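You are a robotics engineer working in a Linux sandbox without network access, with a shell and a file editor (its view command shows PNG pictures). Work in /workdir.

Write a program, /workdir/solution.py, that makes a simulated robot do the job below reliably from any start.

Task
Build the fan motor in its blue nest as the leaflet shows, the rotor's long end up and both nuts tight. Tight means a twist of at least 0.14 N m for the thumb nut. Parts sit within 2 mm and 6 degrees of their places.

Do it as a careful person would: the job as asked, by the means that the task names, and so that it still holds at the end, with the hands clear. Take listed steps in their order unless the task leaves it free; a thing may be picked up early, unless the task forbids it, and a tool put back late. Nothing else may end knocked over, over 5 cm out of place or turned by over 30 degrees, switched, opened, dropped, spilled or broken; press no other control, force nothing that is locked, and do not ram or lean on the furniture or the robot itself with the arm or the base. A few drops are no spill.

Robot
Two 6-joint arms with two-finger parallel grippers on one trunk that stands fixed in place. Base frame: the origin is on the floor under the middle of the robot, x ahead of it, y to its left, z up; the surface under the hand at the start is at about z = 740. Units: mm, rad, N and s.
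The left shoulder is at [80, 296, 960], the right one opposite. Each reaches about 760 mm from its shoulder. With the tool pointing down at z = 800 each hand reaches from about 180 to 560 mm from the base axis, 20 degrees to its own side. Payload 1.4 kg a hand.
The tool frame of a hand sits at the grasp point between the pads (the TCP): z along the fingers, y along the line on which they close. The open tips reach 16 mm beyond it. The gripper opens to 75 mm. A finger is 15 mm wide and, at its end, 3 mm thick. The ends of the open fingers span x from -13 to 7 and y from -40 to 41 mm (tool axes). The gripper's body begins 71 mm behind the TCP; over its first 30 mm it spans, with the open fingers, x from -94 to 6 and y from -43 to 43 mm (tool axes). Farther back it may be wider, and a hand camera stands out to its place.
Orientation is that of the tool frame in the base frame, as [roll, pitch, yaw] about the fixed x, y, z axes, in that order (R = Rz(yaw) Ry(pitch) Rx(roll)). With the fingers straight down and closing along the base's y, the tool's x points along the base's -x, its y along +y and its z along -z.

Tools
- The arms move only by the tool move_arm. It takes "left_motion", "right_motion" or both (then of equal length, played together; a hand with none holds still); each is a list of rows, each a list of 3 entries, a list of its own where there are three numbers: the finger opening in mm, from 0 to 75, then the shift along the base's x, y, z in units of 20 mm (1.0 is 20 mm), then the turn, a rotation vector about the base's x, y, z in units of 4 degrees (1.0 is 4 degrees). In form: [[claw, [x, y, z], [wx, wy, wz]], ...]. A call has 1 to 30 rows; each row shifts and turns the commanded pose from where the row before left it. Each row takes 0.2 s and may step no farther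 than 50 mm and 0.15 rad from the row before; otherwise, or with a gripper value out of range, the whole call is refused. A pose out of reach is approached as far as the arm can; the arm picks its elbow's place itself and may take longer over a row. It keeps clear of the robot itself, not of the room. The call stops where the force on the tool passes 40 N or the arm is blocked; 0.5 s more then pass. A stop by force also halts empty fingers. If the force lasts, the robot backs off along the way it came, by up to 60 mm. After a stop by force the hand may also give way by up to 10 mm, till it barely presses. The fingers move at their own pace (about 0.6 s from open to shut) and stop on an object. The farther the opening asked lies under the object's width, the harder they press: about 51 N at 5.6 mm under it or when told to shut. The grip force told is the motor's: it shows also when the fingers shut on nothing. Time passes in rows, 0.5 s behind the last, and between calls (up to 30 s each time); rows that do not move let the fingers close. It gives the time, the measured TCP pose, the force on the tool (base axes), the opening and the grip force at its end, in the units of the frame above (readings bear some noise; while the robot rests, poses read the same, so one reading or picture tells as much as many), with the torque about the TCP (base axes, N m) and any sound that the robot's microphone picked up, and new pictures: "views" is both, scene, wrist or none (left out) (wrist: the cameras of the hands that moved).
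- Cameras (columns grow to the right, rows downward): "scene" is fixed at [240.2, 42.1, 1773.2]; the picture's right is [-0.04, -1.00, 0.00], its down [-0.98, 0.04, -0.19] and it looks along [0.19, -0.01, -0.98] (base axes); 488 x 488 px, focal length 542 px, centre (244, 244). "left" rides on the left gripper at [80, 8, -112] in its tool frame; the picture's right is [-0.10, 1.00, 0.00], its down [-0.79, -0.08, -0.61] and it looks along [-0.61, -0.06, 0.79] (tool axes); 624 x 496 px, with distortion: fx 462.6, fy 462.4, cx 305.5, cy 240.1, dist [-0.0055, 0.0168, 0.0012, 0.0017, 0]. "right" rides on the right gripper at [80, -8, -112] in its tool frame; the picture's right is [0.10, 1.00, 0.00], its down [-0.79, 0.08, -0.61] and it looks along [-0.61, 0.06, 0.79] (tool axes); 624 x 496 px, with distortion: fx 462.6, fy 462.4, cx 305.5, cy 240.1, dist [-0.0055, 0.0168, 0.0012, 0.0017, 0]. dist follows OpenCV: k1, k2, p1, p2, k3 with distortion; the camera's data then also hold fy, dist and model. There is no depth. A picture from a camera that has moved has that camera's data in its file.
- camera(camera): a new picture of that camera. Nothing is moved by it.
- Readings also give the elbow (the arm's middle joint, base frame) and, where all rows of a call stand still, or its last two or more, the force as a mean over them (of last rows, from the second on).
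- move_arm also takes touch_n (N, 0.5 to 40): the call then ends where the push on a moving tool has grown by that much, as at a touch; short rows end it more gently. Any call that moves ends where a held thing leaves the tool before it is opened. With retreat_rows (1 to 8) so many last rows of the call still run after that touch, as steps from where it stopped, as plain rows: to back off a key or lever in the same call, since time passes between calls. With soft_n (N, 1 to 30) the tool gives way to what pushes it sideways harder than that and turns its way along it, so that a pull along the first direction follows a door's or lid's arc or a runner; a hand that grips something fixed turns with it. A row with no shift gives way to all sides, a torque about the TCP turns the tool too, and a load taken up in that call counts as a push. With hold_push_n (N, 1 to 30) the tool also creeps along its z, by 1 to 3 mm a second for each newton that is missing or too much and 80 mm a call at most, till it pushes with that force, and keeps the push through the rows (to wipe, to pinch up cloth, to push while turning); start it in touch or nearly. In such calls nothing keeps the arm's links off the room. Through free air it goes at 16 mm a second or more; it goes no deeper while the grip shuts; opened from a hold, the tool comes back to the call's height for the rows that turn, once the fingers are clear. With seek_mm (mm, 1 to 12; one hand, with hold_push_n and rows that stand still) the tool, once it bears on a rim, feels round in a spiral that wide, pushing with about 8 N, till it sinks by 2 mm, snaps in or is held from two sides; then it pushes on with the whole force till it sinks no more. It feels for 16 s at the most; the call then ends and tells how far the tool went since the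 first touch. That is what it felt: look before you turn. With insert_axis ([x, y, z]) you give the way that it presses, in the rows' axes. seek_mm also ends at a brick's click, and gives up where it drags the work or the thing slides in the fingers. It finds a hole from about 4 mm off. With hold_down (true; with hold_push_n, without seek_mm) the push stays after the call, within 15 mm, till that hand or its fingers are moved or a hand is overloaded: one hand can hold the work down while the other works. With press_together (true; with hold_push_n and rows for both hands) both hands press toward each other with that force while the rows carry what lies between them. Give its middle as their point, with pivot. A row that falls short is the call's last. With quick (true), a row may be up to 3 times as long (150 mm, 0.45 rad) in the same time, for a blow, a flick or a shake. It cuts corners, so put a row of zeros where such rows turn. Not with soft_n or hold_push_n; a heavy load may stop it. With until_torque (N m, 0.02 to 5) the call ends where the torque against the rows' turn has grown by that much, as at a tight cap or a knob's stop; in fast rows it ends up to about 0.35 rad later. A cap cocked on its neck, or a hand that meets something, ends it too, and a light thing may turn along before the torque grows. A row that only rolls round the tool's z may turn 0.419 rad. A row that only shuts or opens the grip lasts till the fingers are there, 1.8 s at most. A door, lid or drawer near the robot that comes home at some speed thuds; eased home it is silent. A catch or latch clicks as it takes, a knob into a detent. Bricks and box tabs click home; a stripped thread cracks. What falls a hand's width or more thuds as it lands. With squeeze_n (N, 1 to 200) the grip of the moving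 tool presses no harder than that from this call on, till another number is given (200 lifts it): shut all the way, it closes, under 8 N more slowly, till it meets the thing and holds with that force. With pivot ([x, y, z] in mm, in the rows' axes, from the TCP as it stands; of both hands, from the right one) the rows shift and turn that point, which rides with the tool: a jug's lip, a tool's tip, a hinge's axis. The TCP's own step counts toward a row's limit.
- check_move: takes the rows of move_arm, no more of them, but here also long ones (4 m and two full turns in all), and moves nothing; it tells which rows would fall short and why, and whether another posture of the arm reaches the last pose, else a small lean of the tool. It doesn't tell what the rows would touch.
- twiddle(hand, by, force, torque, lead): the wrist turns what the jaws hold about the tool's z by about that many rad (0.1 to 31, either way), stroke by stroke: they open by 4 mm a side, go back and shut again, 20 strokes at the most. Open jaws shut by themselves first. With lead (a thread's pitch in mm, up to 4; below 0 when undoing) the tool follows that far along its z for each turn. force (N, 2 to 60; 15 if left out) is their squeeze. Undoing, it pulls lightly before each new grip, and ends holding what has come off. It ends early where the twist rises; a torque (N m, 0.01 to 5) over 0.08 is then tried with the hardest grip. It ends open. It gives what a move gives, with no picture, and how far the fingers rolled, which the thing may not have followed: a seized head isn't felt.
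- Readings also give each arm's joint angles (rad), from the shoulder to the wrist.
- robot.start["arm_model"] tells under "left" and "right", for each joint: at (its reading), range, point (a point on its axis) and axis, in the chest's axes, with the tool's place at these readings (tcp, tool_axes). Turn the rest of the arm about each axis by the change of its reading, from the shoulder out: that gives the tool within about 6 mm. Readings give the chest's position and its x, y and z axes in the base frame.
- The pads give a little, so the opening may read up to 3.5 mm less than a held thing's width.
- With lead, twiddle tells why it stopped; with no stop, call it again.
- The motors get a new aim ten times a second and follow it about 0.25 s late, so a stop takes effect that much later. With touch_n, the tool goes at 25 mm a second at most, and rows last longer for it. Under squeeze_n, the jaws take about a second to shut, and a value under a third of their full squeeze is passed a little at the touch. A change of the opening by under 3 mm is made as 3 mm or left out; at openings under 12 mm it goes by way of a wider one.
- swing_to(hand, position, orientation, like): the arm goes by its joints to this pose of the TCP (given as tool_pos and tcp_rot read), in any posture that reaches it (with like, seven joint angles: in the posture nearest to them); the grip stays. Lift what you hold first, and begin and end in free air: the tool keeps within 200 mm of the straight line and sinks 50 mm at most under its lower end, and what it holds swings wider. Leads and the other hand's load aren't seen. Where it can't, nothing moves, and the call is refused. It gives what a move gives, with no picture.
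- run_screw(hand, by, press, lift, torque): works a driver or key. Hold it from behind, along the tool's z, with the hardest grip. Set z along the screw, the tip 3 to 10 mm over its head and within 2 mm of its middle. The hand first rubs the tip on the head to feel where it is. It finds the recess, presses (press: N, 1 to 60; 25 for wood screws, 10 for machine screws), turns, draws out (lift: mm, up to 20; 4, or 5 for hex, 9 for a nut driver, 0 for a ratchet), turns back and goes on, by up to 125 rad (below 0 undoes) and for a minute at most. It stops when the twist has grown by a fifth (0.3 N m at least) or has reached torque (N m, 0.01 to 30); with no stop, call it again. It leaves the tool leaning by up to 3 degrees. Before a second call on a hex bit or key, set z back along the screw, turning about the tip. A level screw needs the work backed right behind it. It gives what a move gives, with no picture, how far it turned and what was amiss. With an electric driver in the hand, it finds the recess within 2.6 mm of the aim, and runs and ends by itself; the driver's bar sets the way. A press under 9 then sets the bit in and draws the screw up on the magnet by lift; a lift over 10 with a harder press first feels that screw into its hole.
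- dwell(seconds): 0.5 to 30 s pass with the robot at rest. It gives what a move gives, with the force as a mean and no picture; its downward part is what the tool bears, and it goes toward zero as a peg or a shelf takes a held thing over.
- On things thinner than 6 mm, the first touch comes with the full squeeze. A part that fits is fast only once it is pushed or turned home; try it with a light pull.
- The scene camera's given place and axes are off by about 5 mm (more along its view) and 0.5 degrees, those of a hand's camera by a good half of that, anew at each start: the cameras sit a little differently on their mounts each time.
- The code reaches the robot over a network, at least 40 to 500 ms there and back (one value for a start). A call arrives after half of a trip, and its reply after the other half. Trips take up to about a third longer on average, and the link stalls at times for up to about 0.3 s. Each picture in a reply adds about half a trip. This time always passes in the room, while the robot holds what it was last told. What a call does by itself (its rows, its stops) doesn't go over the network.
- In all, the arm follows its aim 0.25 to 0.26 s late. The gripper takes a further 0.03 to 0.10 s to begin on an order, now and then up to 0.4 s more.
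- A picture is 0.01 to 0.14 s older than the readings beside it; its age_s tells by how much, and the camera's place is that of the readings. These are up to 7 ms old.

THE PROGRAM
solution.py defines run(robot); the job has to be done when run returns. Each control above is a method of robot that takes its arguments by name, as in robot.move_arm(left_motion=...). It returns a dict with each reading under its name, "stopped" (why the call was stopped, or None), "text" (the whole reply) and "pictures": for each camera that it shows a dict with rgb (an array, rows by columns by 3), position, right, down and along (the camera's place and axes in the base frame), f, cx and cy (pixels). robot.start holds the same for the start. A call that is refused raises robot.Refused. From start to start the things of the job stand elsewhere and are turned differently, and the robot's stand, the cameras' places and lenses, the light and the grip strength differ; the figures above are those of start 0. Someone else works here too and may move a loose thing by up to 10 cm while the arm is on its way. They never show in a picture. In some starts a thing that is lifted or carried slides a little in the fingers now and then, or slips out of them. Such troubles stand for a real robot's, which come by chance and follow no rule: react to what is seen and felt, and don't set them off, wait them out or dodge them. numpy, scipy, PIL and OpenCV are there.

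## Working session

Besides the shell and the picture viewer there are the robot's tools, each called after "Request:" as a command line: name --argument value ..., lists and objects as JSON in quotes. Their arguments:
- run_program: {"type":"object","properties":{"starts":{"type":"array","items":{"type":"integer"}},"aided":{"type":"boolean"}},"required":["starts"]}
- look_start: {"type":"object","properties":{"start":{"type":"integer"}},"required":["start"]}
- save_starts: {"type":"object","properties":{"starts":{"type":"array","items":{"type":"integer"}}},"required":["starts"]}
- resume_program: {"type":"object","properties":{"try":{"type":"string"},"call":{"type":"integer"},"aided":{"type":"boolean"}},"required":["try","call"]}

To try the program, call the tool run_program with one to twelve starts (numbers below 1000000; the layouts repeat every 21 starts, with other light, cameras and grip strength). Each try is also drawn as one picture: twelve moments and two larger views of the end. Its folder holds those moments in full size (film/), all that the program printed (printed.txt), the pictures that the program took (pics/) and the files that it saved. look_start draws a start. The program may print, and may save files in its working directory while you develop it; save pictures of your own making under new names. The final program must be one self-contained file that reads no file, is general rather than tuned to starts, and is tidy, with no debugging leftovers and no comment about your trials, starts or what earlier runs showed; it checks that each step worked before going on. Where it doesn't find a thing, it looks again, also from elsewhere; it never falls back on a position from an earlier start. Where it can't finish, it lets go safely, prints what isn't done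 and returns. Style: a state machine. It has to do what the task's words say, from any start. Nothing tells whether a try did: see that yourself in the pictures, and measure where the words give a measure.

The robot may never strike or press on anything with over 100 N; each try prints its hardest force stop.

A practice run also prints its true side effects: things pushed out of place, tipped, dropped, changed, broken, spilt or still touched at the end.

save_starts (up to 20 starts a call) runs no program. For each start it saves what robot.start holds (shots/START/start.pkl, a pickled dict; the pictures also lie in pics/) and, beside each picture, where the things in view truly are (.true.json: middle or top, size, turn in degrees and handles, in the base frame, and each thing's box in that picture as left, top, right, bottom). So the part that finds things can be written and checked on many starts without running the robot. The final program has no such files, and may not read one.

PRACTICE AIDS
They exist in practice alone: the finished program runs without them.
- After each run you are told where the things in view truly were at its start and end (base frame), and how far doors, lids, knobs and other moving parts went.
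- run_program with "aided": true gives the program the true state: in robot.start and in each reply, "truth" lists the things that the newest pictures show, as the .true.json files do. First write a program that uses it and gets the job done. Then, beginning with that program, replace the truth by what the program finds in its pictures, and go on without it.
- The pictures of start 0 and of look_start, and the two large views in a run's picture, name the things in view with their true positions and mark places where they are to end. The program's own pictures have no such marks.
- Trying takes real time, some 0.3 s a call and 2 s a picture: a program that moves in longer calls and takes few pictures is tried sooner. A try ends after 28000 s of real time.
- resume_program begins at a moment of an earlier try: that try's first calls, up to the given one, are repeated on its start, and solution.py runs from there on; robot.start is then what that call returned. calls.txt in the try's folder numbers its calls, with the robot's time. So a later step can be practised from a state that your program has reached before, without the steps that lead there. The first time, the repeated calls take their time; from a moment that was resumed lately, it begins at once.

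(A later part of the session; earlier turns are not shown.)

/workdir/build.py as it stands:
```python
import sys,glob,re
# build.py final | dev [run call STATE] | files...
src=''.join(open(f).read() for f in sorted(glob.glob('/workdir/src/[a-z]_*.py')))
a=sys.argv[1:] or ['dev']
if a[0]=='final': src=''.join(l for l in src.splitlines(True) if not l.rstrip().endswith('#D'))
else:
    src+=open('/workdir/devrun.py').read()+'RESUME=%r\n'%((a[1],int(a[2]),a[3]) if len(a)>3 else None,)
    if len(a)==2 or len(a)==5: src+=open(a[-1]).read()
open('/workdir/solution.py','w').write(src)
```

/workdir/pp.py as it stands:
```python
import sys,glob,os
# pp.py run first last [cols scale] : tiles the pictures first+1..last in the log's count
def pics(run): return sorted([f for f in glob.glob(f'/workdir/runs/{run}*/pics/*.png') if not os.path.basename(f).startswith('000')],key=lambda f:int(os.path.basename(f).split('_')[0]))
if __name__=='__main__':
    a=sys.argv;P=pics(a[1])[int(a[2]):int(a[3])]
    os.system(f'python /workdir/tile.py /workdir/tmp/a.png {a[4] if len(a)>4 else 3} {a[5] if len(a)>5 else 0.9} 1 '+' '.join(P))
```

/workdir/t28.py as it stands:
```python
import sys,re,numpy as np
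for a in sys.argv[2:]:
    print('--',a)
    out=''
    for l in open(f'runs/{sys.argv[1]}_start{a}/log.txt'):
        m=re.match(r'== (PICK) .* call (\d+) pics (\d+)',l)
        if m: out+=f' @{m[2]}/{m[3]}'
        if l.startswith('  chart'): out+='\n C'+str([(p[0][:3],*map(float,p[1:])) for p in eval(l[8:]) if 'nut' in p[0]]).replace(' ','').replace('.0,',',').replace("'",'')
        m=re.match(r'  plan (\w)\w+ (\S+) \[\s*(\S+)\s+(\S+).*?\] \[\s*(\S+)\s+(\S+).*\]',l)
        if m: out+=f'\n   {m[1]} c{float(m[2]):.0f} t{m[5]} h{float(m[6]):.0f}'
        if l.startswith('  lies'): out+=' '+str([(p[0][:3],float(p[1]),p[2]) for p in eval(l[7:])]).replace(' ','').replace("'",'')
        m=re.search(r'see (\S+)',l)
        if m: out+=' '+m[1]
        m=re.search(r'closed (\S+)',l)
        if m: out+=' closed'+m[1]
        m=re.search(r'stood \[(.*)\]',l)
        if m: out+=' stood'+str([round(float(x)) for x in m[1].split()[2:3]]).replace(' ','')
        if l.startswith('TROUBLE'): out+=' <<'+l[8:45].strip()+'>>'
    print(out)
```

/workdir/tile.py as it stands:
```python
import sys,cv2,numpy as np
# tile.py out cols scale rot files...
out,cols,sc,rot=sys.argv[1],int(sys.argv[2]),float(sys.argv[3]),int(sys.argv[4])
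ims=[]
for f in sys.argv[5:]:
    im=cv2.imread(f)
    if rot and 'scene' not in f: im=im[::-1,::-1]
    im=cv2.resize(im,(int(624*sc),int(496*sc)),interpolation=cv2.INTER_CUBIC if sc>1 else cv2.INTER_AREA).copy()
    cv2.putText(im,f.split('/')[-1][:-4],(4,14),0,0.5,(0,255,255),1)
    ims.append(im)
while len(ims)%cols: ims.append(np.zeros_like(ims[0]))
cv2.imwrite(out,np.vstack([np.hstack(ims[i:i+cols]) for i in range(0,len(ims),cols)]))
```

Request:
run_program --starts '[3,5,6,8,9,11,12,13,14,15,16,17]' --aided true

```text
start 3: the program ran to its end; ended at 617 s after 243 calls; force stops 0; side effects: none; picture: runs/091_start3/film.png
truly, at the start (base frame, mm): ball bearing middle [472.0, 294.0, 743.0], turned -137.0 degrees; ball bearing middle [496.0, -4.0, 743.0], turned 70.0 degrees; wound stator middle [631.0, 168.0, 758.0], turned -161.0 degrees; rotor middle [515.0, -62.0, 786.0], turned -133.0 degrees; front motor bracket middle [390.0, -64.0, 752.0], turned 76.0 degrees; thumb nut middle [582.0, 289.0, 746.0], turned -27.0 degrees; thumb nut middle [424.0, 184.0, 746.0], turned -149.0 degrees; rear motor bracket middle [535.0, 140.0, 783.0], turned -90.0 degrees
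truly, at the end (base frame, mm): ball bearing middle [472.0, 294.0, 743.0], turned -137.0 degrees; ball bearing middle [496.0, -4.0, 743.0], turned 70.0 degrees; wound stator middle [631.0, 168.0, 758.0], turned -161.0 degrees; rotor middle [515.0, -62.0, 786.0], turned -133.0 degrees; front motor bracket middle [390.0, -64.0, 752.0], turned 76.0 degrees; thumb nut middle [582.0, 289.0, 746.0], turned -27.0 degrees; thumb nut middle [414.0, -184.0, 746.0], turned -31.0 degrees; rear motor bracket middle [535.0, 140.0, 783.0], turned -90.0 degrees
| N26 t0 
@31 drop | N26 <<38 the thumb nut is no longer where it was>> | RIM34 | UP50 t180 | RIM50 t90 | N26 t0 RIGHTED @140 
@143 drop | N26 | UP50 t180 | RIM50 t90 | N34 t0 RIGHTED @234

start 5: the program ran to its end; ended at 846 s after 337 calls; force stops 0; side effects: none; picture: runs/091_start5/film.png
truly, at the start (base frame, mm): ball bearing middle [431.0, -84.0, 743.0], turned 134.0 degrees; ball bearing middle [648.0, 218.0, 743.0], turned 31.0 degrees; wound stator middle [393.0, 3.0, 758.0], turned -178.0 degrees; rotor middle [619.0, 61.0, 786.0], turned 45.0 degrees; front motor bracket middle [424.0, -304.0, 752.0], turned -109.0 degrees; thumb nut middle [655.0, -30.0, 746.0], turned -157.0 degrees; thumb nut middle [518.0, -383.0, 746.0], turned 24.0 degrees
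truly, at the end (base frame, mm): ball bearing middle [431.0, -84.0, 743.0], turned 134.0 degrees; ball bearing middle [648.0, 218.0, 743.0], turned 31.0 degrees; wound stator middle [393.0, 3.0, 758.0], turned -178.0 degrees; rotor middle [619.0, 61.0, 786.0], turned 45.0 degrees; front motor bracket middle [424.0, -304.0, 752.0], turned -109.0 degrees; thumb nut middle [655.0, -30.0, 746.0], turned -157.0 degrees; thumb nut middle [372.0, 114.0, 746.0], turned -19.0 degrees; rear motor bracket middle [535.0, -10.0, 783.0], turned -90.0 degrees; motor leaflet middle [816.0, 29.0, 873.0], turned -92.0 degrees
| N30 t0 
@32 drop | N30 t0 
@49 drop | N26 | UP50 <<58 the overturned nut is no longer where it was>> | N26 | UP50 <<78 the overturned nut is no longer where it was>> | N26 | UP50 <<98 the overturned nut is no longer where it was>> | UP50 t180 | RIM50 t90 | N30 t0 RIGHTED @192 
@195 drop | N30 t0 
@212 drop | N30 | UP50 | N30 | UP50 t180 | RIM50 t90 | N30 t0 RIGHTED @328

start 6: the program ran to its end; ended at 587 s after 240 calls; force stops 0; side effects: none; picture: runs/091_start6/film.png
truly, at the start (base frame, mm): ball bearing middle [424.0, -34.0, 743.0], turned -44.0 degrees; ball bearing middle [519.0, 102.0, 743.0], turned 67.0 degrees; wound stator middle [565.0, 215.0, 758.0], turned -113.0 degrees; rotor middle [461.0, 23.0, 786.0], turned -98.0 degrees; front motor bracket middle [548.0, -287.0, 752.0], turned -144.0 degrees; thumb nut middle [431.0, 91.0, 746.0], turned -148.0 degrees; thumb nut middle [600.0, 130.0, 746.0], turned 106.0 degrees; rear motor bracket middle [585.0, -10.0, 783.0], turned -90.0 degrees
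truly, at the end (base frame, mm): ball bearing middle [424.0, -34.0, 743.0], turned -44.0 degrees; ball bearing middle [519.0, 102.0, 743.0], turned 67.0 degrees; wound stator middle [565.0, 215.0, 758.0], turned -113.0 degrees; rotor middle [461.0, 23.0, 786.0], turned -98.0 degrees; front motor bracket middle [548.0, -287.0, 752.0], turned -144.0 degrees; thumb nut middle [328.0, -62.0, 746.0], turned 12.0 degrees; thumb nut middle [600.0, 130.0, 746.0], turned 106.0 degrees; rear motor bracket middle [585.0, -10.0, 783.0], turned -90.0 degrees
| N34 t0 
@33 drop | N34 | UP50 t180 | RIM50 t90 | N34 t0 RIGHTED @109 
@112 drop | RIM50 t90 | N34 | UP50 t174 | RIM50 t90 | N34 t0 RIGHTED @231

start 8: the program ran to its end; ended at 546 s after 210 calls; force stops 0; side effects: none; picture: runs/091_start8/film.png
truly, at the start (base frame, mm): ball bearing middle [688.0, 43.0, 743.0], turned -108.0 degrees; ball bearing middle [368.0, 77.0, 743.0], turned 169.0 degrees; wound stator middle [531.0, 164.0, 758.0], turned 123.0 degrees; rotor middle [414.0, 21.0, 786.0], turned 66.0 degrees; front motor bracket middle [426.0, -86.0, 752.0], turned -178.0 degrees; thumb nut middle [465.0, 79.0, 746.0], turned 5.0 degrees; thumb nut middle [368.0, -227.0, 746.0], turned -146.0 degrees; rear motor bracket middle [535.0, -10.0, 783.0], turned -90.0 degrees
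truly, at the end (base frame, mm): ball bearing middle [688.0, 43.0, 743.0], turned -108.0 degrees; ball bearing middle [368.0, 77.0, 743.0], turned 169.0 degrees; wound stator middle [531.0, 164.0, 758.0], turned 123.0 degrees; rotor middle [414.0, 21.0, 786.0], turned 66.0 degrees; front motor bracket middle [426.0, -86.0, 752.0], turned -178.0 degrees; thumb nut middle [465.0, 79.0, 746.0], turned 5.0 degrees; thumb nut middle [429.0, -317.0, 746.0], turned -82.0 degrees; rear motor bracket middle [535.0, -10.0, 783.0], turned -90.0 degrees
| N30 t0 
@32 drop | N30 | UP50 | RIM50 t90 | N30 t0 RIGHTED @115 
@118 drop | N30 | UP50 t180 | RIM50 t90 | N30 t0 RIGHTED @201

start 9: the program ran to its end; ended at 659 s after 262 calls; force stops 0; side effects: none; picture: runs/091_start9/film.png
truly, at the start (base frame, mm): ball bearing middle [436.0, 452.0, 743.0], turned 1.0 degrees; ball bearing middle [483.0, 100.0, 743.0], turned 41.0 degrees; wound stator middle [662.0, 44.0, 758.0], turned 40.0 degrees; rotor middle [470.0, 44.0, 786.0], turned -138.0 degrees; front motor bracket middle [371.0, 148.0, 752.0], turned -74.0 degrees; thumb nut middle [579.0, 288.0, 746.0], turned -91.0 degrees; thumb nut middle [662.0, -103.0, 746.0], turned 128.0 degrees; rear motor bracket middle [535.0, 190.0, 783.0], turned -90.0 degrees
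truly, at the end (base frame, mm): ball bearing middle [436.0, 452.0, 743.0], turned 1.0 degrees; ball bearing middle [483.0, 100.0, 743.0], turned 41.0 degrees; wound stator middle [662.0, 44.0, 758.0], turned 40.0 degrees; rotor middle [470.0, 44.0, 786.0], turned -138.0 degrees; front motor bracket middle [371.0, 148.0, 752.0], turned -74.0 degrees; thumb nut middle [412.0, 354.0, 746.0], turned 67.0 degrees; thumb nut middle [662.0, -103.0, 746.0], turned 128.0 degrees; rear motor bracket middle [535.0, 190.0, 783.0], turned -90.0 degrees; motor leaflet middle [820.0, 167.0, 873.0], turned -90.0 degrees
| N22 t0 
@31 drop | N22 | UP50 t180 | UP50 t179 | RIM50 t90 | N22 t0 RIGHTED @153 
@156 drop | N22 | UP50 <<165 the overturned nut is no longer where it was>> | N22 | UP50 t180 | RIM50 t90 | N22 t0 RIGHTED @253

start 11: the program ran to its end; ended at 864 s after 320 calls; force stops 0; side effects: none; picture: runs/091_start11/film.png
truly, at the start (base frame, mm): ball bearing middle [439.0, 90.0, 743.0], turned -29.0 degrees; ball bearing middle [390.0, 182.0, 743.0], turned 96.0 degrees; wound stator middle [481.0, 213.0, 758.0], turned 102.0 degrees; rotor middle [433.0, 13.0, 786.0], turned -5.0 degrees; front motor bracket middle [620.0, -196.0, 752.0], turned 105.0 degrees; thumb nut middle [654.0, -73.0, 746.0], turned 161.0 degrees; thumb nut middle [550.0, -296.0, 746.0], turned -51.0 degrees; rear motor bracket middle [535.0, 40.0, 783.0], turned -90.0 degrees
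truly, at the end (base frame, mm): ball bearing middle [439.0, 90.0, 743.0], turned -29.0 degrees; ball bearing middle [390.0, 182.0, 743.0], turned 96.0 degrees; wound stator middle [481.0, 213.0, 758.0], turned 102.0 degrees; rotor middle [433.0, 13.0, 786.0], turned -5.0 degrees; front motor bracket middle [620.0, -196.0, 752.0], turned 105.0 degrees; thumb nut middle [654.0, -73.0, 746.0], turned 161.0 degrees; thumb nut middle [445.0, 353.0, 746.0], turned 60.0 degrees; rear motor bracket middle [535.0, 40.0, 783.0], turned -90.0 degrees
| N34 t0 
@32 drop | N34 <<39 the thumb nut is no longer where it was>> | N34 | UP50 | RIM50 t90 | N34 t0 RIGHTED @125 
@128 drop | N30 | UP50 | RIM50 t90 <<187 stopped in row 4 (left hand): the held thing left >> | N30 | UP50 t180 <<218 stopped in row 6 (left hand): the held thing left >> | N30 | UP50 t180 | RIM50 t90 | N30 t0 RIGHTED @311

start 12: the program ran to its end; ended at 354 s after 134 calls; force stops 0; side effects: none; picture: runs/091_start12/film.png
truly, at the start (base frame, mm): ball bearing middle [523.0, -116.0, 743.0], turned -78.0 degrees; ball bearing middle [310.0, 13.0, 743.0], turned 24.0 degrees; wound stator middle [588.0, 111.0, 758.0], turned 162.0 degrees; rotor middle [507.0, -344.0, 786.0], turned 135.0 degrees; front motor bracket middle [355.0, -60.0, 752.0], turned -50.0 degrees; thumb nut middle [404.0, 43.0, 746.0], turned 129.0 degrees; thumb nut middle [380.0, -211.0, 746.0], turned 22.0 degrees; rear motor bracket middle [535.0, -10.0, 783.0], turned -90.0 degrees
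truly, at the end (base frame, mm): ball bearing middle [523.0, -116.0, 743.0], turned -78.0 degrees; ball bearing middle [310.0, 13.0, 743.0], turned 24.0 degrees; wound stator middle [588.0, 111.0, 758.0], turned 162.0 degrees; rotor middle [507.0, -344.0, 786.0], turned 135.0 degrees; front motor bracket middle [355.0, -60.0, 752.0], turned -50.0 degrees; thumb nut middle [434.0, -117.0, 748.0], turned 56.0 degrees; thumb nut middle [380.0, -211.0, 746.0], turned 22.0 degrees; rear motor bracket middle [535.0, -10.0, 783.0], turned -90.0 degrees
| N26 t0 
@31 drop | N26 | RIM50 <<42 the tipped nut is no longer where it was>> | RIM50 <<72 the tipped nut is no longer where it was>> | RIM50 <<101 the tipped nut is no longer where it was>> | RIM50 Not done: first nut, second nut, lower bearing, stator, rotor, upper bearing, front bracket.
<<131 the tipped nut is no longer where it was>>

start 13: the program ran to its end; ended at 1440 s after 573 calls; force stops 0; side effects: none; picture: runs/091_start13/film.png
truly, at the start (base frame, mm): ball bearing middle [382.0, 134.0, 743.0], turned 10.0 degrees; ball bearing middle [594.0, 199.0, 743.0], turned 114.0 degrees; wound stator middle [604.0, 95.0, 758.0], turned 164.0 degrees; rotor middle [418.0, -258.0, 786.0], turned -180.0 degrees; front motor bracket middle [430.0, -124.0, 752.0], turned 14.0 degrees; thumb nut middle [359.0, -1.0, 746.0], turned 126.0 degrees; thumb nut middle [418.0, -200.0, 746.0], turned -31.0 degrees; rear motor bracket middle [535.0, -10.0, 783.0], turned -90.0 degrees
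truly, at the end (base frame, mm): ball bearing middle [382.0, 134.0, 743.0], turned 10.0 degrees; ball bearing middle [594.0, 199.0, 743.0], turned 114.0 degrees; wound stator middle [604.0, 95.0, 758.0], turned 164.0 degrees; rotor middle [418.0, -258.0, 786.0], turned -180.0 degrees; front motor bracket middle [430.0, -124.0, 752.0], turned 14.0 degrees; thumb nut middle [513.0, -329.0, 746.0], turned 112.0 degrees; thumb nut middle [418.0, -200.0, 746.0], turned -31.0 degrees; rear motor bracket middle [535.0, -10.0, 783.0], turned -90.0 degrees
| N30 t0 
@32 drop | N30 | UP50 t180 | UP50 t180 | UP50 t180 | UP50 t180 | UP50 t179 | UP50 t180 | UP50 t174 <<311 no hand can bring the thumb nut to its place>> <<327 no hand can bring the thumb nut to its place>> | UP50 t180 | UP50 t180 | UP50 t180 | UP50 t180 <<508 no hand can bring the thumb nut to its place>> | UP50 t174 Not done: first nut, second nut, lower bearing, stator, rotor, upper bearing, front bracket.
<<570 the thumb nut does not come to stand within reach>>

start 14: the program ran to its end; ended at 541 s after 199 calls; force stops 0; side effects: none; picture: runs/091_start14/film.png
truly, at the start (base frame, mm): ball bearing middle [530.0, 134.0, 743.0], turned -82.0 degrees; ball bearing middle [490.0, 4.0, 743.0], turned -60.0 degrees; wound stator middle [645.0, 136.0, 758.0], turned 85.0 degrees; rotor middle [530.0, -341.0, 786.0], turned 102.0 degrees; front motor bracket middle [534.0, -160.0, 752.0], turned 131.0 degrees; thumb nut middle [449.0, -25.0, 746.0], turned -85.0 degrees; thumb nut middle [542.0, -230.0, 746.0], turned -162.0 degrees; rear motor bracket middle [585.0, -10.0, 783.0], turned -90.0 degrees
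truly, at the end (base frame, mm): ball bearing middle [530.0, 134.0, 743.0], turned -82.0 degrees; ball bearing middle [490.0, 4.0, 743.0], turned -60.0 degrees; wound stator middle [645.0, 136.0, 758.0], turned 85.0 degrees; rotor middle [530.0, -341.0, 786.0], turned 102.0 degrees; front motor bracket middle [534.0, -160.0, 752.0], turned 131.0 degrees; thumb nut middle [399.0, -163.0, 746.0], turned 76.0 degrees; thumb nut middle [542.0, -230.0, 746.0], turned -162.0 degrees; rear motor bracket middle [585.0, -10.0, 783.0], turned -90.0 degrees
| N34 t0 
@31 drop | N34 t0 
@49 drop | RIM50 t90 | N34 t0 RIGHTED @105 
@108 drop | N34 | UP50 | RIM50 t90 | N34 t0 RIGHTED @190

start 15: the program ran to its end; ended at 666 s after 271 calls; force stops 0; side effects: none; picture: runs/091_start15/film.png
truly, at the start (base frame, mm): ball bearing middle [304.0, -2.0, 743.0], turned 117.0 degrees; ball bearing middle [568.0, 275.0, 743.0], turned 108.0 degrees; wound stator middle [616.0, 204.0, 758.0], turned -43.0 degrees; rotor middle [626.0, 99.0, 786.0], turned 109.0 degrees; front motor bracket middle [375.0, -185.0, 752.0], turned 115.0 degrees; thumb nut middle [613.0, 33.0, 746.0], turned -58.0 degrees; thumb nut middle [471.0, -79.0, 746.0], turned 56.0 degrees
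truly, at the end (base frame, mm): ball bearing middle [304.0, -2.0, 743.0], turned 117.0 degrees; wound stator middle [616.0, 204.0, 758.0], turned -43.0 degrees; rotor middle [626.0, 99.0, 786.0], turned 109.0 degrees; front motor bracket middle [375.0, -185.0, 752.0], turned 115.0 degrees; thumb nut middle [613.0, 33.0, 746.0], turned -58.0 degrees; thumb nut middle [409.0, 156.0, 746.0], turned -60.0 degrees; rear motor bracket middle [535.0, 90.0, 783.0], turned -90.0 degrees; motor leaflet middle [789.0, 98.0, 873.0], turned -94.0 degrees
| N26 t0 
@31 drop | N26 | UP50 | RIM50 <<78 the tipped nut is no longer where it was>> | UP50 | RIM50 t90 | N26 t0 RIGHTED @174 
@177 drop | N26 | UP50 t180 | RIM50 t90 | N26 t0 RIGHTED @262

start 16: the program ran to its end; ended at 240 s after 84 calls; force stops 0; side effects: none; picture: runs/091_start16/film.png
truly, at the start (base frame, mm): ball bearing middle [398.0, -2.0, 743.0], turned -67.0 degrees; ball bearing middle [659.0, 207.0, 743.0], turned 108.0 degrees; wound stator middle [411.0, 94.0, 758.0], turned 44.0 degrees; rotor middle [639.0, 150.0, 786.0], turned 8.0 degrees; front motor bracket middle [636.0, 60.0, 752.0], turned -173.0 degrees; thumb nut middle [511.0, -96.0, 746.0], turned -142.0 degrees; thumb nut middle [502.0, -151.0, 746.0], turned 167.0 degrees
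truly, at the end (base frame, mm): ball bearing middle [398.0, -2.0, 743.0], turned -67.0 degrees; ball bearing middle [659.0, 207.0, 743.0], turned 108.0 degrees; wound stator middle [411.0, 94.0, 758.0], turned 44.0 degrees; rotor middle [639.0, 150.0, 786.0], turned 8.0 degrees; front motor bracket middle [636.0, 60.0, 752.0], turned -173.0 degrees; thumb nut middle [322.0, -19.0, 748.0], turned 171.0 degrees; thumb nut middle [502.0, -151.0, 746.0], turned 167.0 degrees
| N34 t0 
@34 drop | N26 <<41 the thumb nut is no longer where it was>> | N26 <<60 the thumb nut is no longer where it was>> <<63 the motor does not show as expected>> | N26 Not done: first nut, second nut, lower bearing, stator, rotor, upper bearing, front bracket.
<<81 the thumb nut is no longer where it was>>

start 17: the program ran to its end; ended at 427 s after 182 calls; force stops 0; side effects: none; picture: runs/091_start17/film.png
truly, at the start (base frame, mm): ball bearing middle [420.0, 45.0, 743.0], turned 137.0 degrees; ball bearing middle [439.0, 317.0, 743.0], turned 74.0 degrees; wound stator middle [318.0, 209.0, 758.0], turned -63.0 degrees; rotor middle [602.0, 20.0, 786.0], turned 76.0 degrees; front motor bracket middle [439.0, -249.0, 752.0], turned 156.0 degrees; thumb nut middle [499.0, -63.0, 746.0], turned -63.0 degrees; thumb nut middle [515.0, -119.0, 746.0], turned 158.0 degrees; rear motor bracket middle [535.0, 40.0, 783.0], turned -90.0 degrees
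truly, at the end (base frame, mm): ball bearing middle [420.0, 45.0, 743.0], turned 137.0 degrees; ball bearing middle [439.0, 317.0, 743.0], turned 74.0 degrees; wound stator middle [318.0, 209.0, 758.0], turned -63.0 degrees; rotor middle [602.0, 20.0, 786.0], turned 76.0 degrees; front motor bracket middle [439.0, -249.0, 752.0], turned 156.0 degrees; thumb nut middle [316.0, -48.0, 746.0], turned 61.0 degrees; thumb nut middle [515.0, -119.0, 746.0], turned 158.0 degrees; rear motor bracket middle [535.0, 40.0, 783.0], turned -90.0 degrees
| N30 t0 
@33 drop | RIM50 t90 | N30 t0 RIGHTED @92 
@95 drop | N30 | UP50 t180 | RIM50 t90 | N30 t0 RIGHTED @173
```

```bash
cd /workdir && python t28.py 091 12 16 5 15 3 11 9 | grep -B1 "^--\|<<" | grep -v '^--$' | cut -c1-200; grep -h "out of reach" runs/091_start{12,16,5,15,3,11,9}/log.txt | sed 's/approached as far as the arm can//' | cut -c1-150 | head -20
```

```text
-- 12
   r c6 t26. h30 @37/26 [(tip,0.68,-32)]
   l c40 t50. h-32 @39/27 [(tip,0.7,-33)] 0.86 0.8 0.34 <<PICK the tipped nut is no longer wher>>
 C[(thu,386,-210.0),(tip,439,-114,-35,0.58)]
   r c61 t50. h-35 @67/49 [(tip,0.72,-33)] 0.89 0.83 0.52 0.4 <<PICK the tipped nut is no longer wher>>
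 C[(tip,438,-114,-37,0.54),(thu,387,-209.0)]
   l c64 t50. h-37 @96/72 [(tip,0.7,-33)] 0.88 0.79 0.45 0.16 <<PICK the tipped nut is no longer wher>>
 C[(thu,386,-211.0),(tip,439,-114,-37,0.59)]
   r c71 t50. h-37 @126/95 [(tip,0.67,-37)] 0.85 0.85 0.42 0.29 <<PICK the tipped nut is no longer wher>>
-- 16
 C[(thu,324,-23.0),(thu,511,-158.0)]
   l c5 t26. h-52 @40/26 [] 0.57 <<PICK the thumb nut is no longer where>>
 C[(thu,510,-159.0),(thu,324,-23.0)]
   l c9 t26. h-30 @59/40 [] 0.49 <<PICK the thumb nut is no longer where>> <<CHECK the motor does not show as expe>>
 C[(thu,510,-160.0),(thu,324,-24.0)]
   l c10 t26. h-75 @80/55 [] 0.44 <<PICK the thumb nut is no longer where>>
-- 5
   r c9 t26. h-22 @55/36 [(thu,0.63,0),(ove,0.75,0),(tip,0.53,-15)]
   r c54 t50. h-45 @57/37 [] 0.18 <<PICK the overturned nut is no longer>>
   r c9 t26. h-22 @75/51 [(thu,0.65,0),(ove,0.75,0),(tip,0.52,-16)]
   r c67 t50. h-45 @77/52 [] 0.18 <<PICK the overturned nut is no longer>>
   r c9 t26. h-22 @95/66 [(thu,0.61,0),(ove,0.74,0)]
   r c74 t50. h-52 @97/67 [] 0.2 <<PICK the overturned nut is no longer>>
   r c6 t30. h52 @320/197 [(thu,0.78,0)] 0.96 0.86 0.88 0.89 closed16.0 stood[0]
-- 15
 C[(thu,607,39.0),(tip,380,120,-105,0.56)]
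   l c48 t50. h-105 @77/51 [] 0.31 <<PICK the tipped nut is no longer wher>>
   l c5 t26. h-22 @253/153 [(thu,0.71,0),(tip,0.59,-26)] 0.91 0.91 0.89 0.92 closed16.5 stood[0]
-- 3
 C[(thu,568,310.0),(thu,408,95.0)]
   l c5 t26. h-30 @37/26 [] 0.32 <<PICK the thumb nut is no longer where>>
   l c11 t34. h-52 @224/129 [(thu,0.76,0)] 0.95 0.87 0.89 0.86 closed15.6 stood[0]
-- 11
 C[(thu,466,-300.0),(thu,640,-59.0)]
   r c10 t34. h0 @38/26 [] 0.11 <<PICK the thumb nut is no longer where>>
 C[(tip,399,422,-54,0.51),(thu,644,-55.0)]
   l c51 t50. h-54 @175/105 [(tip,0.67,-55)] 0.87 0.87 0.89 0.87 closed15.7 <<SET_DOWN stopped in row 4 (left hand)>>
   l c8 t30. h15 @206/123 [(thu,0.62,0),(ove,0.74,0)]
   l c40 t50. h15 @208/124 [(ove,0.72,0)] 0.91 0.85 0.8 0.75 closed16.6 <<SET_DOWN stopped in row 6 (left hand)>>
   l c8 t30. h8 @302/178 [(thu,0.75,0),(tip,0.51,4)] 0.94 0.92 0.89 0.93 closed16.6 stood[-1]
-- 9
   l c2 t22. h0 @162/96 [(thu,0.65,0),(ove,0.72,0),(tip,0.6,3)]
   l c35 t50. h-0 @164/97 [] 0.06 <<PICK the overturned nut is no longer>>
```

```bash
cd /workdir && python - <<'EOF'
import pp,os
F=[pp.pics('091_start12')[i] for i in (28,29)]+[pp.pics('091_start16')[26],pp.pics('091_start5')[37],pp.pics('091_start15')[51],pp.pics('091_start9')[97],pp.pics('091_start3')[26],pp.pics('091_start11')[26]]
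os.system('python tile.py tmp/a.png 4 0.7 1 '+' '.join(F))
EOF
grep "TROUBLE CHECK" -B3 runs/091_start16/log.txt | cut -c1-200
```

```text
== CHECK first nut call 61 pics 41 t 167.2 real 215
[0.98/66][0.92/39]
TROUBLE CHECK the motor does not show as expected
```

View /workdir/tmp/a.png

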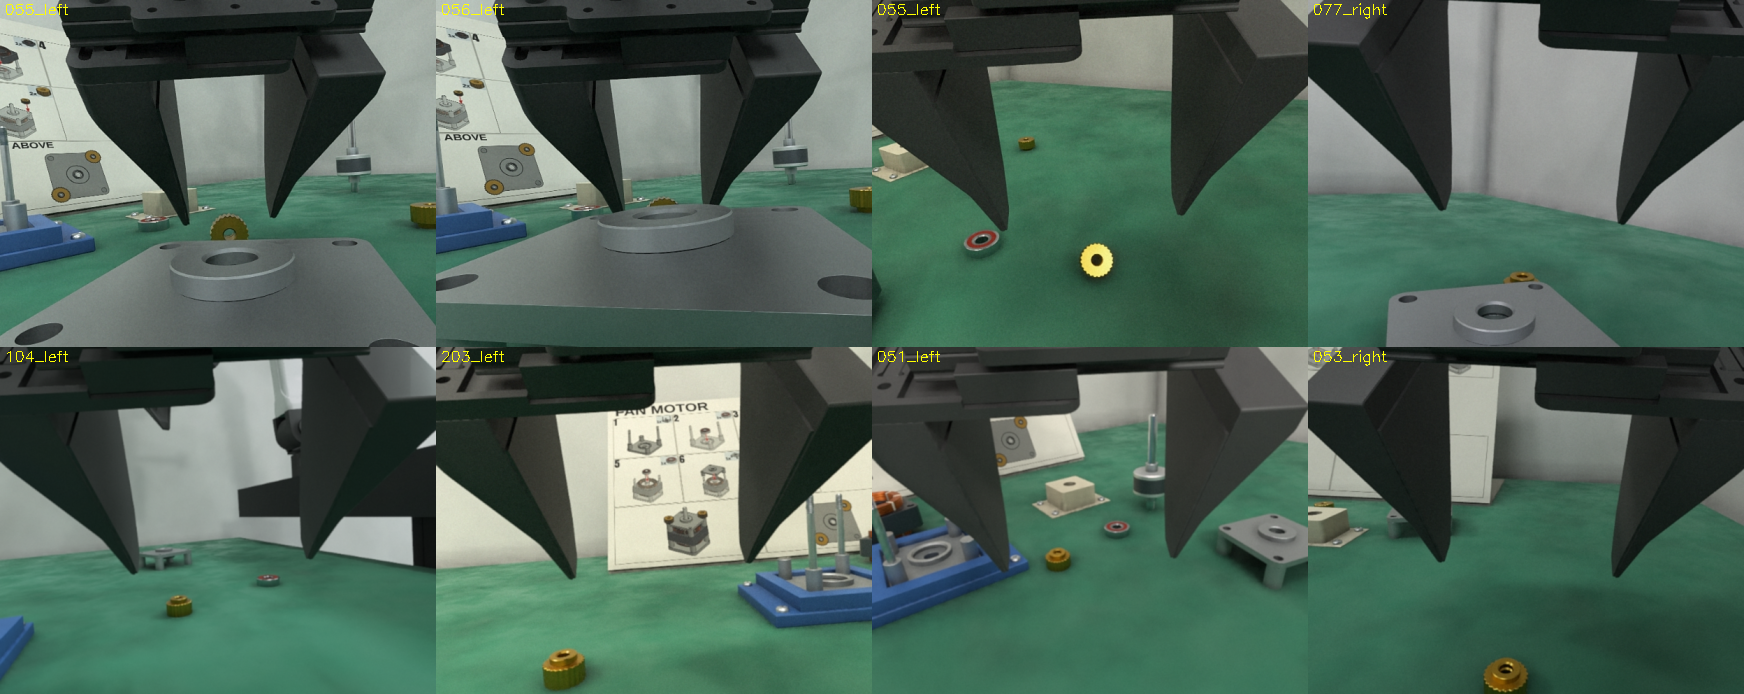

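```bash
cd /workdir && python build.py final && python lint.py; wc -l solution.py; awk 'length>120' solution.py | head; diff <(cat final_083.py) solution.py | grep -c '^[<>]'; rm -rf src_ctx13b; cp -r src src_ctx13b; cp solution.py final_092.py
```

```text
2395 lines ['enter', 'open']
unknown attrs {'start', 'move_arm', 'headings', 'lru_cache', 'equations', 'Refused'}
undefined self top
2394 solution.py
159
```

Request:
run_program --starts '[197,198,199,200,201,202,203,204,205,206,207,208]'

```text
start 197: the program ran to its end; ended at 377 s after 187 calls; force stops 11, the hardest at 82 N; side effects: mo bearing a is still touched; picture: runs/092_start197/film.png
truly, at the start (base frame, mm): ball bearing middle [688.0, 43.0, 743.0], turned -108.0 degrees; ball bearing middle [368.0, 77.0, 743.0], turned 169.0 degrees; wound stator middle [531.0, 164.0, 758.0], turned 123.0 degrees; rotor middle [414.0, 21.0, 786.0], turned 66.0 degrees; front motor bracket middle [426.0, -86.0, 752.0], turned -178.0 degrees; thumb nut middle [465.0, 79.0, 746.0], turned 5.0 degrees; thumb nut middle [368.0, -227.0, 746.0], turned -146.0 degrees; rear motor bracket middle [535.0, -10.0, 783.0], turned -90.0 degrees
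truly, at the end (base frame, mm): ball bearing middle [385.0, 4.0, 776.0], turned -124.0 degrees; wound stator middle [534.0, -10.0, 780.0], turned 90.0 degrees; rotor middle [534.0, -10.0, 796.0], turned 49.0 degrees; front motor bracket middle [426.0, -86.0, 752.0], turned -178.0 degrees; thumb nut middle [465.0, 79.0, 746.0], turned 5.0 degrees; thumb nut middle [368.0, -227.0, 746.0], turned -146.0 degrees; rear motor bracket middle [535.0, -10.0, 783.0], turned -90.0 degrees; motor leaflet middle [819.0, -77.0, 873.0], turned -91.0 degrees
Trouble: stopped in row 5 (left hand): the force on the tool passed its limit at 51 N (the readings are from after the stop); the commanded pose is now the measured one.
Trouble: stopped in row 5 (left hand): the force on the tool passed its limit at 68 N (the readings are from after the stop); the commanded pose is now the measured one.
Trouble: stopped in row 5 (left hand): the force on the tool passed its limit at 63 N (the readings are from after the stop); the commanded pose is now the measured one.
Trouble: stopped in row 5 (left hand): the force on the tool passed its limit at 69 N (the readings are from after the stop); the commanded pose is now the measured one.
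Trouble: stopped in row 6 (left hand): the force on the tool passed its limit at 64 N (the readings are from after the stop); the commanded pose is now the measured one.
Trouble: stopped in row 5 (left hand): the force on the tool passed its limit at 81 N (the readings are from after the stop); the commanded pose is now the measured one.
Trouble: stopped in row 4 (left hand): the force on the tool passed its limit at 48 N (the readings are from after the stop); the commanded pose is now the measured one.
Trouble: stopped in row 5 (left hand): the force on the tool passed its limit at 75 N (the readings are from after the stop); the commanded pose is now the measured one.
Trouble: stopped in row 5 (left hand): the force on the tool passed its limit at 74 N (the readings are from after the stop); the commanded pose is now the measured one.
Trouble: stopped in row 5 (left hand): the force on the tool passed its limit at 82 N (the readings are from after the stop); the commanded pose is now the measured one.
Not done: upper bearing, front bracket, first nut, second nut.
The left hand stays where it is: stopped in row 5 (left hand): the force on the tool passed its limit at 71 N (the readings are from after the stop); the commanded pose is now the measured one.

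start 198: the program ran to its end; ended at 1213 s after 625 calls; force stops 0; side effects: none; picture: runs/092_start198/film.png
truly, at the start (base frame, mm): ball bearing middle [436.0, 452.0, 743.0], turned 1.0 degrees; ball bearing middle [483.0, 100.0, 743.0], turned 41.0 degrees; wound stator middle [662.0, 44.0, 758.0], turned 40.0 degrees; rotor middle [470.0, 44.0, 786.0], turned -138.0 degrees; front motor bracket middle [371.0, 148.0, 752.0], turned -74.0 degrees; thumb nut middle [579.0, 288.0, 746.0], turned -91.0 degrees; thumb nut middle [662.0, -103.0, 746.0], turned 128.0 degrees; rear motor bracket middle [535.0, 190.0, 783.0], turned -90.0 degrees
truly, at the end (base frame, mm): wound stator middle [535.0, 189.0, 780.0], turned 89.0 degrees; rotor middle [535.0, 190.0, 796.0], turned -114.0 degrees; front motor bracket middle [535.0, 189.0, 802.0], turned -91.0 degrees; thumb nut middle [558.0, 166.0, 816.0], turned -156.0 degrees; thumb nut middle [512.0, 214.0, 816.0], turned 156.0 degrees; rear motor bracket middle [535.0, 190.0, 783.0], turned -91.0 degrees
Trouble: the bearing is no longer where it was.
The first nut holds a twist of 0.31 N m.
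The second nut holds a twist of 0.22 N m.
The motor is built and both nuts are tight.

start 199: the program ran to its end; ended at 1220 s after 558 calls; force stops 0; side effects: none; picture: runs/092_start199/film.png
truly, at the start (base frame, mm): ball bearing middle [447.0, 14.0, 743.0], turned -66.0 degrees; ball bearing middle [522.0, 347.0, 743.0], turned 114.0 degrees; wound stator middle [660.0, 298.0, 758.0], turned 90.0 degrees; rotor middle [377.0, 37.0, 786.0], turned -85.0 degrees; front motor bracket middle [386.0, 133.0, 752.0], turned 27.0 degrees; thumb nut middle [391.0, 314.0, 746.0], turned 116.0 degrees; thumb nut middle [504.0, -53.0, 746.0], turned 100.0 degrees; rear motor bracket middle [535.0, 190.0, 783.0], turned -90.0 degrees
truly, at the end (base frame, mm): wound stator middle [536.0, 190.0, 780.0], turned 89.0 degrees; rotor middle [535.0, 190.0, 796.0], turned -63.0 degrees; front motor bracket middle [535.0, 190.0, 802.0], turned 89.0 degrees; thumb nut middle [558.0, 166.0, 816.0], turned 61.0 degrees; thumb nut middle [512.0, 214.0, 816.0], turned 97.0 degrees; rear motor bracket middle [535.0, 190.0, 783.0], turned -91.0 degrees
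The first nut holds a twist of 0.25 N m.
The second nut holds a twist of 0.24 N m.
The motor is built and both nuts are tight.

start 200: the program ran to its end; ended at 1393 s after 724 calls; force stops 0; side effects: none; picture: runs/092_start200/film.png
truly, at the start (base frame, mm): ball bearing middle [439.0, 90.0, 743.0], turned -29.0 degrees; ball bearing middle [390.0, 182.0, 743.0], turned 96.0 degrees; wound stator middle [481.0, 213.0, 758.0], turned 102.0 degrees; rotor middle [433.0, 13.0, 786.0], turned -5.0 degrees; front motor bracket middle [620.0, -196.0, 752.0], turned 105.0 degrees; thumb nut middle [654.0, -73.0, 746.0], turned 161.0 degrees; thumb nut middle [550.0, -296.0, 746.0], turned -51.0 degrees
truly, at the end (base frame, mm): wound stator middle [535.0, 39.0, 780.0], turned 89.0 degrees; rotor middle [535.0, 40.0, 796.0], turned 5.0 degrees; front motor bracket middle [535.0, 40.0, 802.0], turned 89.0 degrees; thumb nut middle [512.0, 64.0, 816.0], turned 127.0 degrees; thumb nut middle [558.0, 16.0, 816.0], turned -74.0 degrees
The first nut holds a twist of 0.40 N m.
Trouble: the fingers do not get round the thumb nut.
The second nut holds a twist of 0.23 N m.
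The motor is built and both nuts are tight.

start 201: the program ran to its end; ended at 1324 s after 611 calls; force stops 0; side effects: none; picture: runs/092_start201/film.png
truly, at the start (base frame, mm): ball bearing middle [523.0, -116.0, 743.0], turned -78.0 degrees; ball bearing middle [310.0, 13.0, 743.0], turned 24.0 degrees; wound stator middle [588.0, 111.0, 758.0], turned 162.0 degrees; rotor middle [507.0, -344.0, 786.0], turned 135.0 degrees; front motor bracket middle [355.0, -60.0, 752.0], turned -50.0 degrees; thumb nut middle [404.0, 43.0, 746.0], turned 129.0 degrees; thumb nut middle [380.0, -211.0, 746.0], turned 22.0 degrees; rear motor bracket middle [535.0, -10.0, 783.0], turned -90.0 degrees
truly, at the end (base frame, mm): wound stator middle [534.0, -10.0, 780.0], turned 179.0 degrees; rotor middle [534.0, -10.0, 796.0], turned 169.0 degrees; front motor bracket middle [534.0, -10.0, 802.0], turned -91.0 degrees; thumb nut middle [558.0, -34.0, 816.0], turned 40.0 degrees; thumb nut middle [512.0, 14.0, 816.0], turned 2.0 degrees; rear motor bracket middle [535.0, -10.0, 783.0], turned -91.0 degrees
The first nut holds a twist of 0.40 N m.
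The second nut holds a twist of 0.20 N m.
The motor is built and both nuts are tight.

start 202: the program ran to its end; ended at 1476 s after 724 calls; force stops 0; side effects: none; picture: runs/092_start202/film.png
truly, at the start (base frame, mm): ball bearing middle [382.0, 134.0, 743.0], turned 10.0 degrees; ball bearing middle [594.0, 199.0, 743.0], turned 114.0 degrees; wound stator middle [604.0, 95.0, 758.0], turned 164.0 degrees; rotor middle [418.0, -258.0, 786.0], turned -180.0 degrees; front motor bracket middle [430.0, -124.0, 752.0], turned 14.0 degrees; thumb nut middle [359.0, -1.0, 746.0], turned 126.0 degrees; thumb nut middle [418.0, -200.0, 746.0], turned -31.0 degrees; rear motor bracket middle [535.0, -10.0, 783.0], turned -90.0 degrees
truly, at the end (base frame, mm): wound stator middle [535.0, -10.0, 780.0], turned 179.0 degrees; rotor middle [535.0, -10.0, 796.0], turned 167.0 degrees; front motor bracket middle [535.0, -10.0, 802.0], turned 89.0 degrees; thumb nut middle [512.0, 14.0, 816.0], turned 134.0 degrees; thumb nut middle [558.0, -34.0, 816.0], turned -57.0 degrees; rear motor bracket middle [535.0, -10.0, 783.0], turned -91.0 degrees
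Trouble: the rotor has slid in the fingers.
Trouble: stopped in row 4 (right hand): the held thing left the tool; the commanded pose is now the measured one.
Trouble: the thumb nut is no longer where it was.
The first nut holds a twist of 0.21 N m.
The second nut holds a twist of 0.25 N m.
The motor is built and both nuts are tight.

start 203: the program ran to its end; ended at 1660 s after 783 calls; force stops 0; side effects: none; picture: runs/092_start203/film.png
truly, at the start (base frame, mm): ball bearing middle [530.0, 134.0, 743.0], turned -82.0 degrees; ball bearing middle [490.0, 4.0, 743.0], turned -60.0 degrees; wound stator middle [645.0, 136.0, 758.0], turned 85.0 degrees; rotor middle [530.0, -341.0, 786.0], turned 102.0 degrees; front motor bracket middle [534.0, -160.0, 752.0], turned 131.0 degrees; thumb nut middle [449.0, -25.0, 746.0], turned -85.0 degrees; thumb nut middle [542.0, -230.0, 746.0], turned -162.0 degrees; rear motor bracket middle [585.0, -10.0, 783.0], turned -90.0 degrees
truly, at the end (base frame, mm): wound stator middle [585.0, -11.0, 780.0], turned 89.0 degrees; rotor middle [585.0, -10.0, 796.0], turned 108.0 degrees; front motor bracket middle [585.0, -10.0, 802.0], turned 89.0 degrees; thumb nut middle [608.0, -34.0, 816.0], turned -138.0 degrees; thumb nut middle [562.0, 13.0, 816.0], turned -166.0 degrees; rear motor bracket middle [585.0, -10.0, 783.0], turned -91.0 degrees
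Trouble: the stator does not sit well in the fingers.
Trouble: the rotor has slid in the fingers.
The first nut holds a twist of 0.20 N m.
The second nut holds a twist of 0.25 N m.
The motor is built and both nuts are tight.

start 204: the program ran to its end; ended at 1178 s after 574 calls; force stops 0; side effects: none; picture: runs/092_start204/film.png
truly, at the start (base frame, mm): ball bearing middle [304.0, -2.0, 743.0], turned 117.0 degrees; ball bearing middle [568.0, 275.0, 743.0], turned 108.0 degrees; wound stator middle [616.0, 204.0, 758.0], turned -43.0 degrees; rotor middle [626.0, 99.0, 786.0], turned 109.0 degrees; front motor bracket middle [375.0, -185.0, 752.0], turned 115.0 degrees; thumb nut middle [613.0, 33.0, 746.0], turned -58.0 degrees; thumb nut middle [471.0, -79.0, 746.0], turned 56.0 degrees; rear motor bracket middle [535.0, 90.0, 783.0], turned -90.0 degrees
truly, at the end (base frame, mm): wound stator middle [535.0, 90.0, 780.0], turned -1.0 degrees; rotor middle [535.0, 90.0, 796.0], turned 100.0 degrees; front motor bracket middle [535.0, 90.0, 802.0], turned 179.0 degrees; thumb nut middle [512.0, 114.0, 816.0], turned -88.0 degrees; thumb nut middle [558.0, 66.0, 816.0], turned 15.0 degrees
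The first nut holds a twist of 0.37 N m.
The second nut holds a twist of 0.25 N m.
The motor is built and both nuts are tight.

start 205: the program ran to its end; ended at 1732 s after 739 calls; force stops 0; side effects: none; picture: runs/092_start205/film.png
truly, at the start (base frame, mm): ball bearing middle [398.0, -2.0, 743.0], turned -67.0 degrees; ball bearing middle [659.0, 207.0, 743.0], turned 108.0 degrees; wound stator middle [411.0, 94.0, 758.0], turned 44.0 degrees; rotor middle [639.0, 150.0, 786.0], turned 8.0 degrees; front motor bracket middle [636.0, 60.0, 752.0], turned -173.0 degrees; thumb nut middle [511.0, -96.0, 746.0], turned -142.0 degrees; thumb nut middle [502.0, -151.0, 746.0], turned 167.0 degrees
truly, at the end (base frame, mm): wound stator middle [535.0, 90.0, 780.0], turned 89.0 degrees; rotor middle [535.0, 90.0, 796.0], turned -2.0 degrees; front motor bracket middle [535.0, 90.0, 802.0], turned 179.0 degrees; thumb nut middle [558.0, 66.0, 816.0], turned -178.0 degrees; thumb nut middle [512.0, 114.0, 816.0], turned -177.0 degrees
Trouble: a pose is out of the left arm's reach.
Trouble: stopped in row 5 (right hand): the held thing left the tool; the commanded pose is now the measured one.
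Trouble: a pose is out of the left arm's reach.
Trouble: a pose is out of the left arm's reach.
Trouble: a pose is out of the left arm's reach.
Trouble: a pose is out of the left arm's reach.
Trouble: a pose is out of the left arm's reach.
Trouble: a pose is out of the left arm's reach.
Trouble: a pose is out of the left arm's reach.
The first nut holds a twist of 0.26 N m.
The second nut holds a twist of 0.28 N m.
The motor is built and both nuts are tight.

start 206: the program ran to its end; ended at 1319 s after 657 calls; force stops 0; side effects: none; picture: runs/092_start206/film.png
truly, at the start (base frame, mm): ball bearing middle [420.0, 45.0, 743.0], turned 137.0 degrees; ball bearing middle [439.0, 317.0, 743.0], turned 74.0 degrees; wound stator middle [318.0, 209.0, 758.0], turned -63.0 degrees; rotor middle [602.0, 20.0, 786.0], turned 76.0 degrees; front motor bracket middle [439.0, -249.0, 752.0], turned 156.0 degrees; thumb nut middle [499.0, -63.0, 746.0], turned -63.0 degrees; thumb nut middle [515.0, -119.0, 746.0], turned 158.0 degrees; rear motor bracket middle [535.0, 40.0, 783.0], turned -90.0 degrees
truly, at the end (base frame, mm): wound stator middle [535.0, 40.0, 780.0], turned -1.0 degrees; rotor middle [535.0, 40.0, 796.0], turned 77.0 degrees; front motor bracket middle [535.0, 40.0, 802.0], turned 179.0 degrees; thumb nut middle [558.0, 16.0, 816.0], turned -92.0 degrees; thumb nut middle [512.0, 64.0, 816.0], turned 134.0 degrees
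Trouble: stopped in row 5 (right hand): the held thing left the tool; the commanded pose is now the measured one.
The first nut holds a twist of 0.39 N m.
The second nut holds a twist of 0.21 N m.
The motor is built and both nuts are tight.

start 207: the program ran to its end; ended at 1515 s after 833 calls; force stops 0; side effects: none; picture: runs/092_start207/film.png
truly, at the start (base frame, mm): ball bearing middle [625.0, 250.0, 743.0], turned 173.0 degrees; ball bearing middle [517.0, -14.0, 743.0], turned -42.0 degrees; wound stator middle [395.0, 327.0, 758.0], turned -100.0 degrees; rotor middle [425.0, -32.0, 786.0], turned 118.0 degrees; front motor bracket middle [562.0, -166.0, 752.0], turned -21.0 degrees; thumb nut middle [507.0, 192.0, 746.0], turned 14.0 degrees; thumb nut middle [531.0, -247.0, 746.0], turned -146.0 degrees
truly, at the end (base frame, mm): wound stator middle [536.0, 90.0, 780.0], turned -91.0 degrees; rotor middle [535.0, 90.0, 796.0], turned 140.0 degrees; front motor bracket middle [535.0, 90.0, 802.0], turned 89.0 degrees; thumb nut middle [558.0, 66.0, 816.0], turned -45.0 degrees; thumb nut middle [512.0, 113.0, 816.0], turned -128.0 degrees
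Trouble: the lower bearing does not go in.
Trouble: the lower bearing does not go in.
The first nut holds a twist of 0.30 N m.
The second nut holds a twist of 0.22 N m.
The motor is built and both nuts are tight.

start 208: the program ran to its end; ended at 1196 s after 608 calls; force stops 0; side effects: none; picture: runs/092_start208/film.png
truly, at the start (base frame, mm): ball bearing middle [427.0, 136.0, 743.0], turned -53.0 degrees; ball bearing middle [461.0, -22.0, 743.0], turned 72.0 degrees; wound stator middle [437.0, 206.0, 758.0], turned -118.0 degrees; rotor middle [513.0, 210.0, 786.0], turned 77.0 degrees; front motor bracket middle [544.0, -271.0, 752.0], turned 171.0 degrees; thumb nut middle [617.0, 113.0, 746.0], turned 152.0 degrees; thumb nut middle [471.0, -136.0, 746.0], turned -158.0 degrees; rear motor bracket middle [535.0, 90.0, 783.0], turned -90.0 degrees
truly, at the end (base frame, mm): wound stator middle [535.0, 90.0, 780.0], turned -91.0 degrees; rotor middle [535.0, 90.0, 796.0], turned 60.0 degrees; front motor bracket middle [535.0, 90.0, 802.0], turned -91.0 degrees; thumb nut middle [512.0, 114.0, 816.0], turned 94.0 degrees; thumb nut middle [558.0, 66.0, 816.0], turned 179.0 degrees
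The first nut holds a twist of 0.33 N m.
The second nut holds a twist of 0.22 N m.
The motor is built and both nuts are tight.
```

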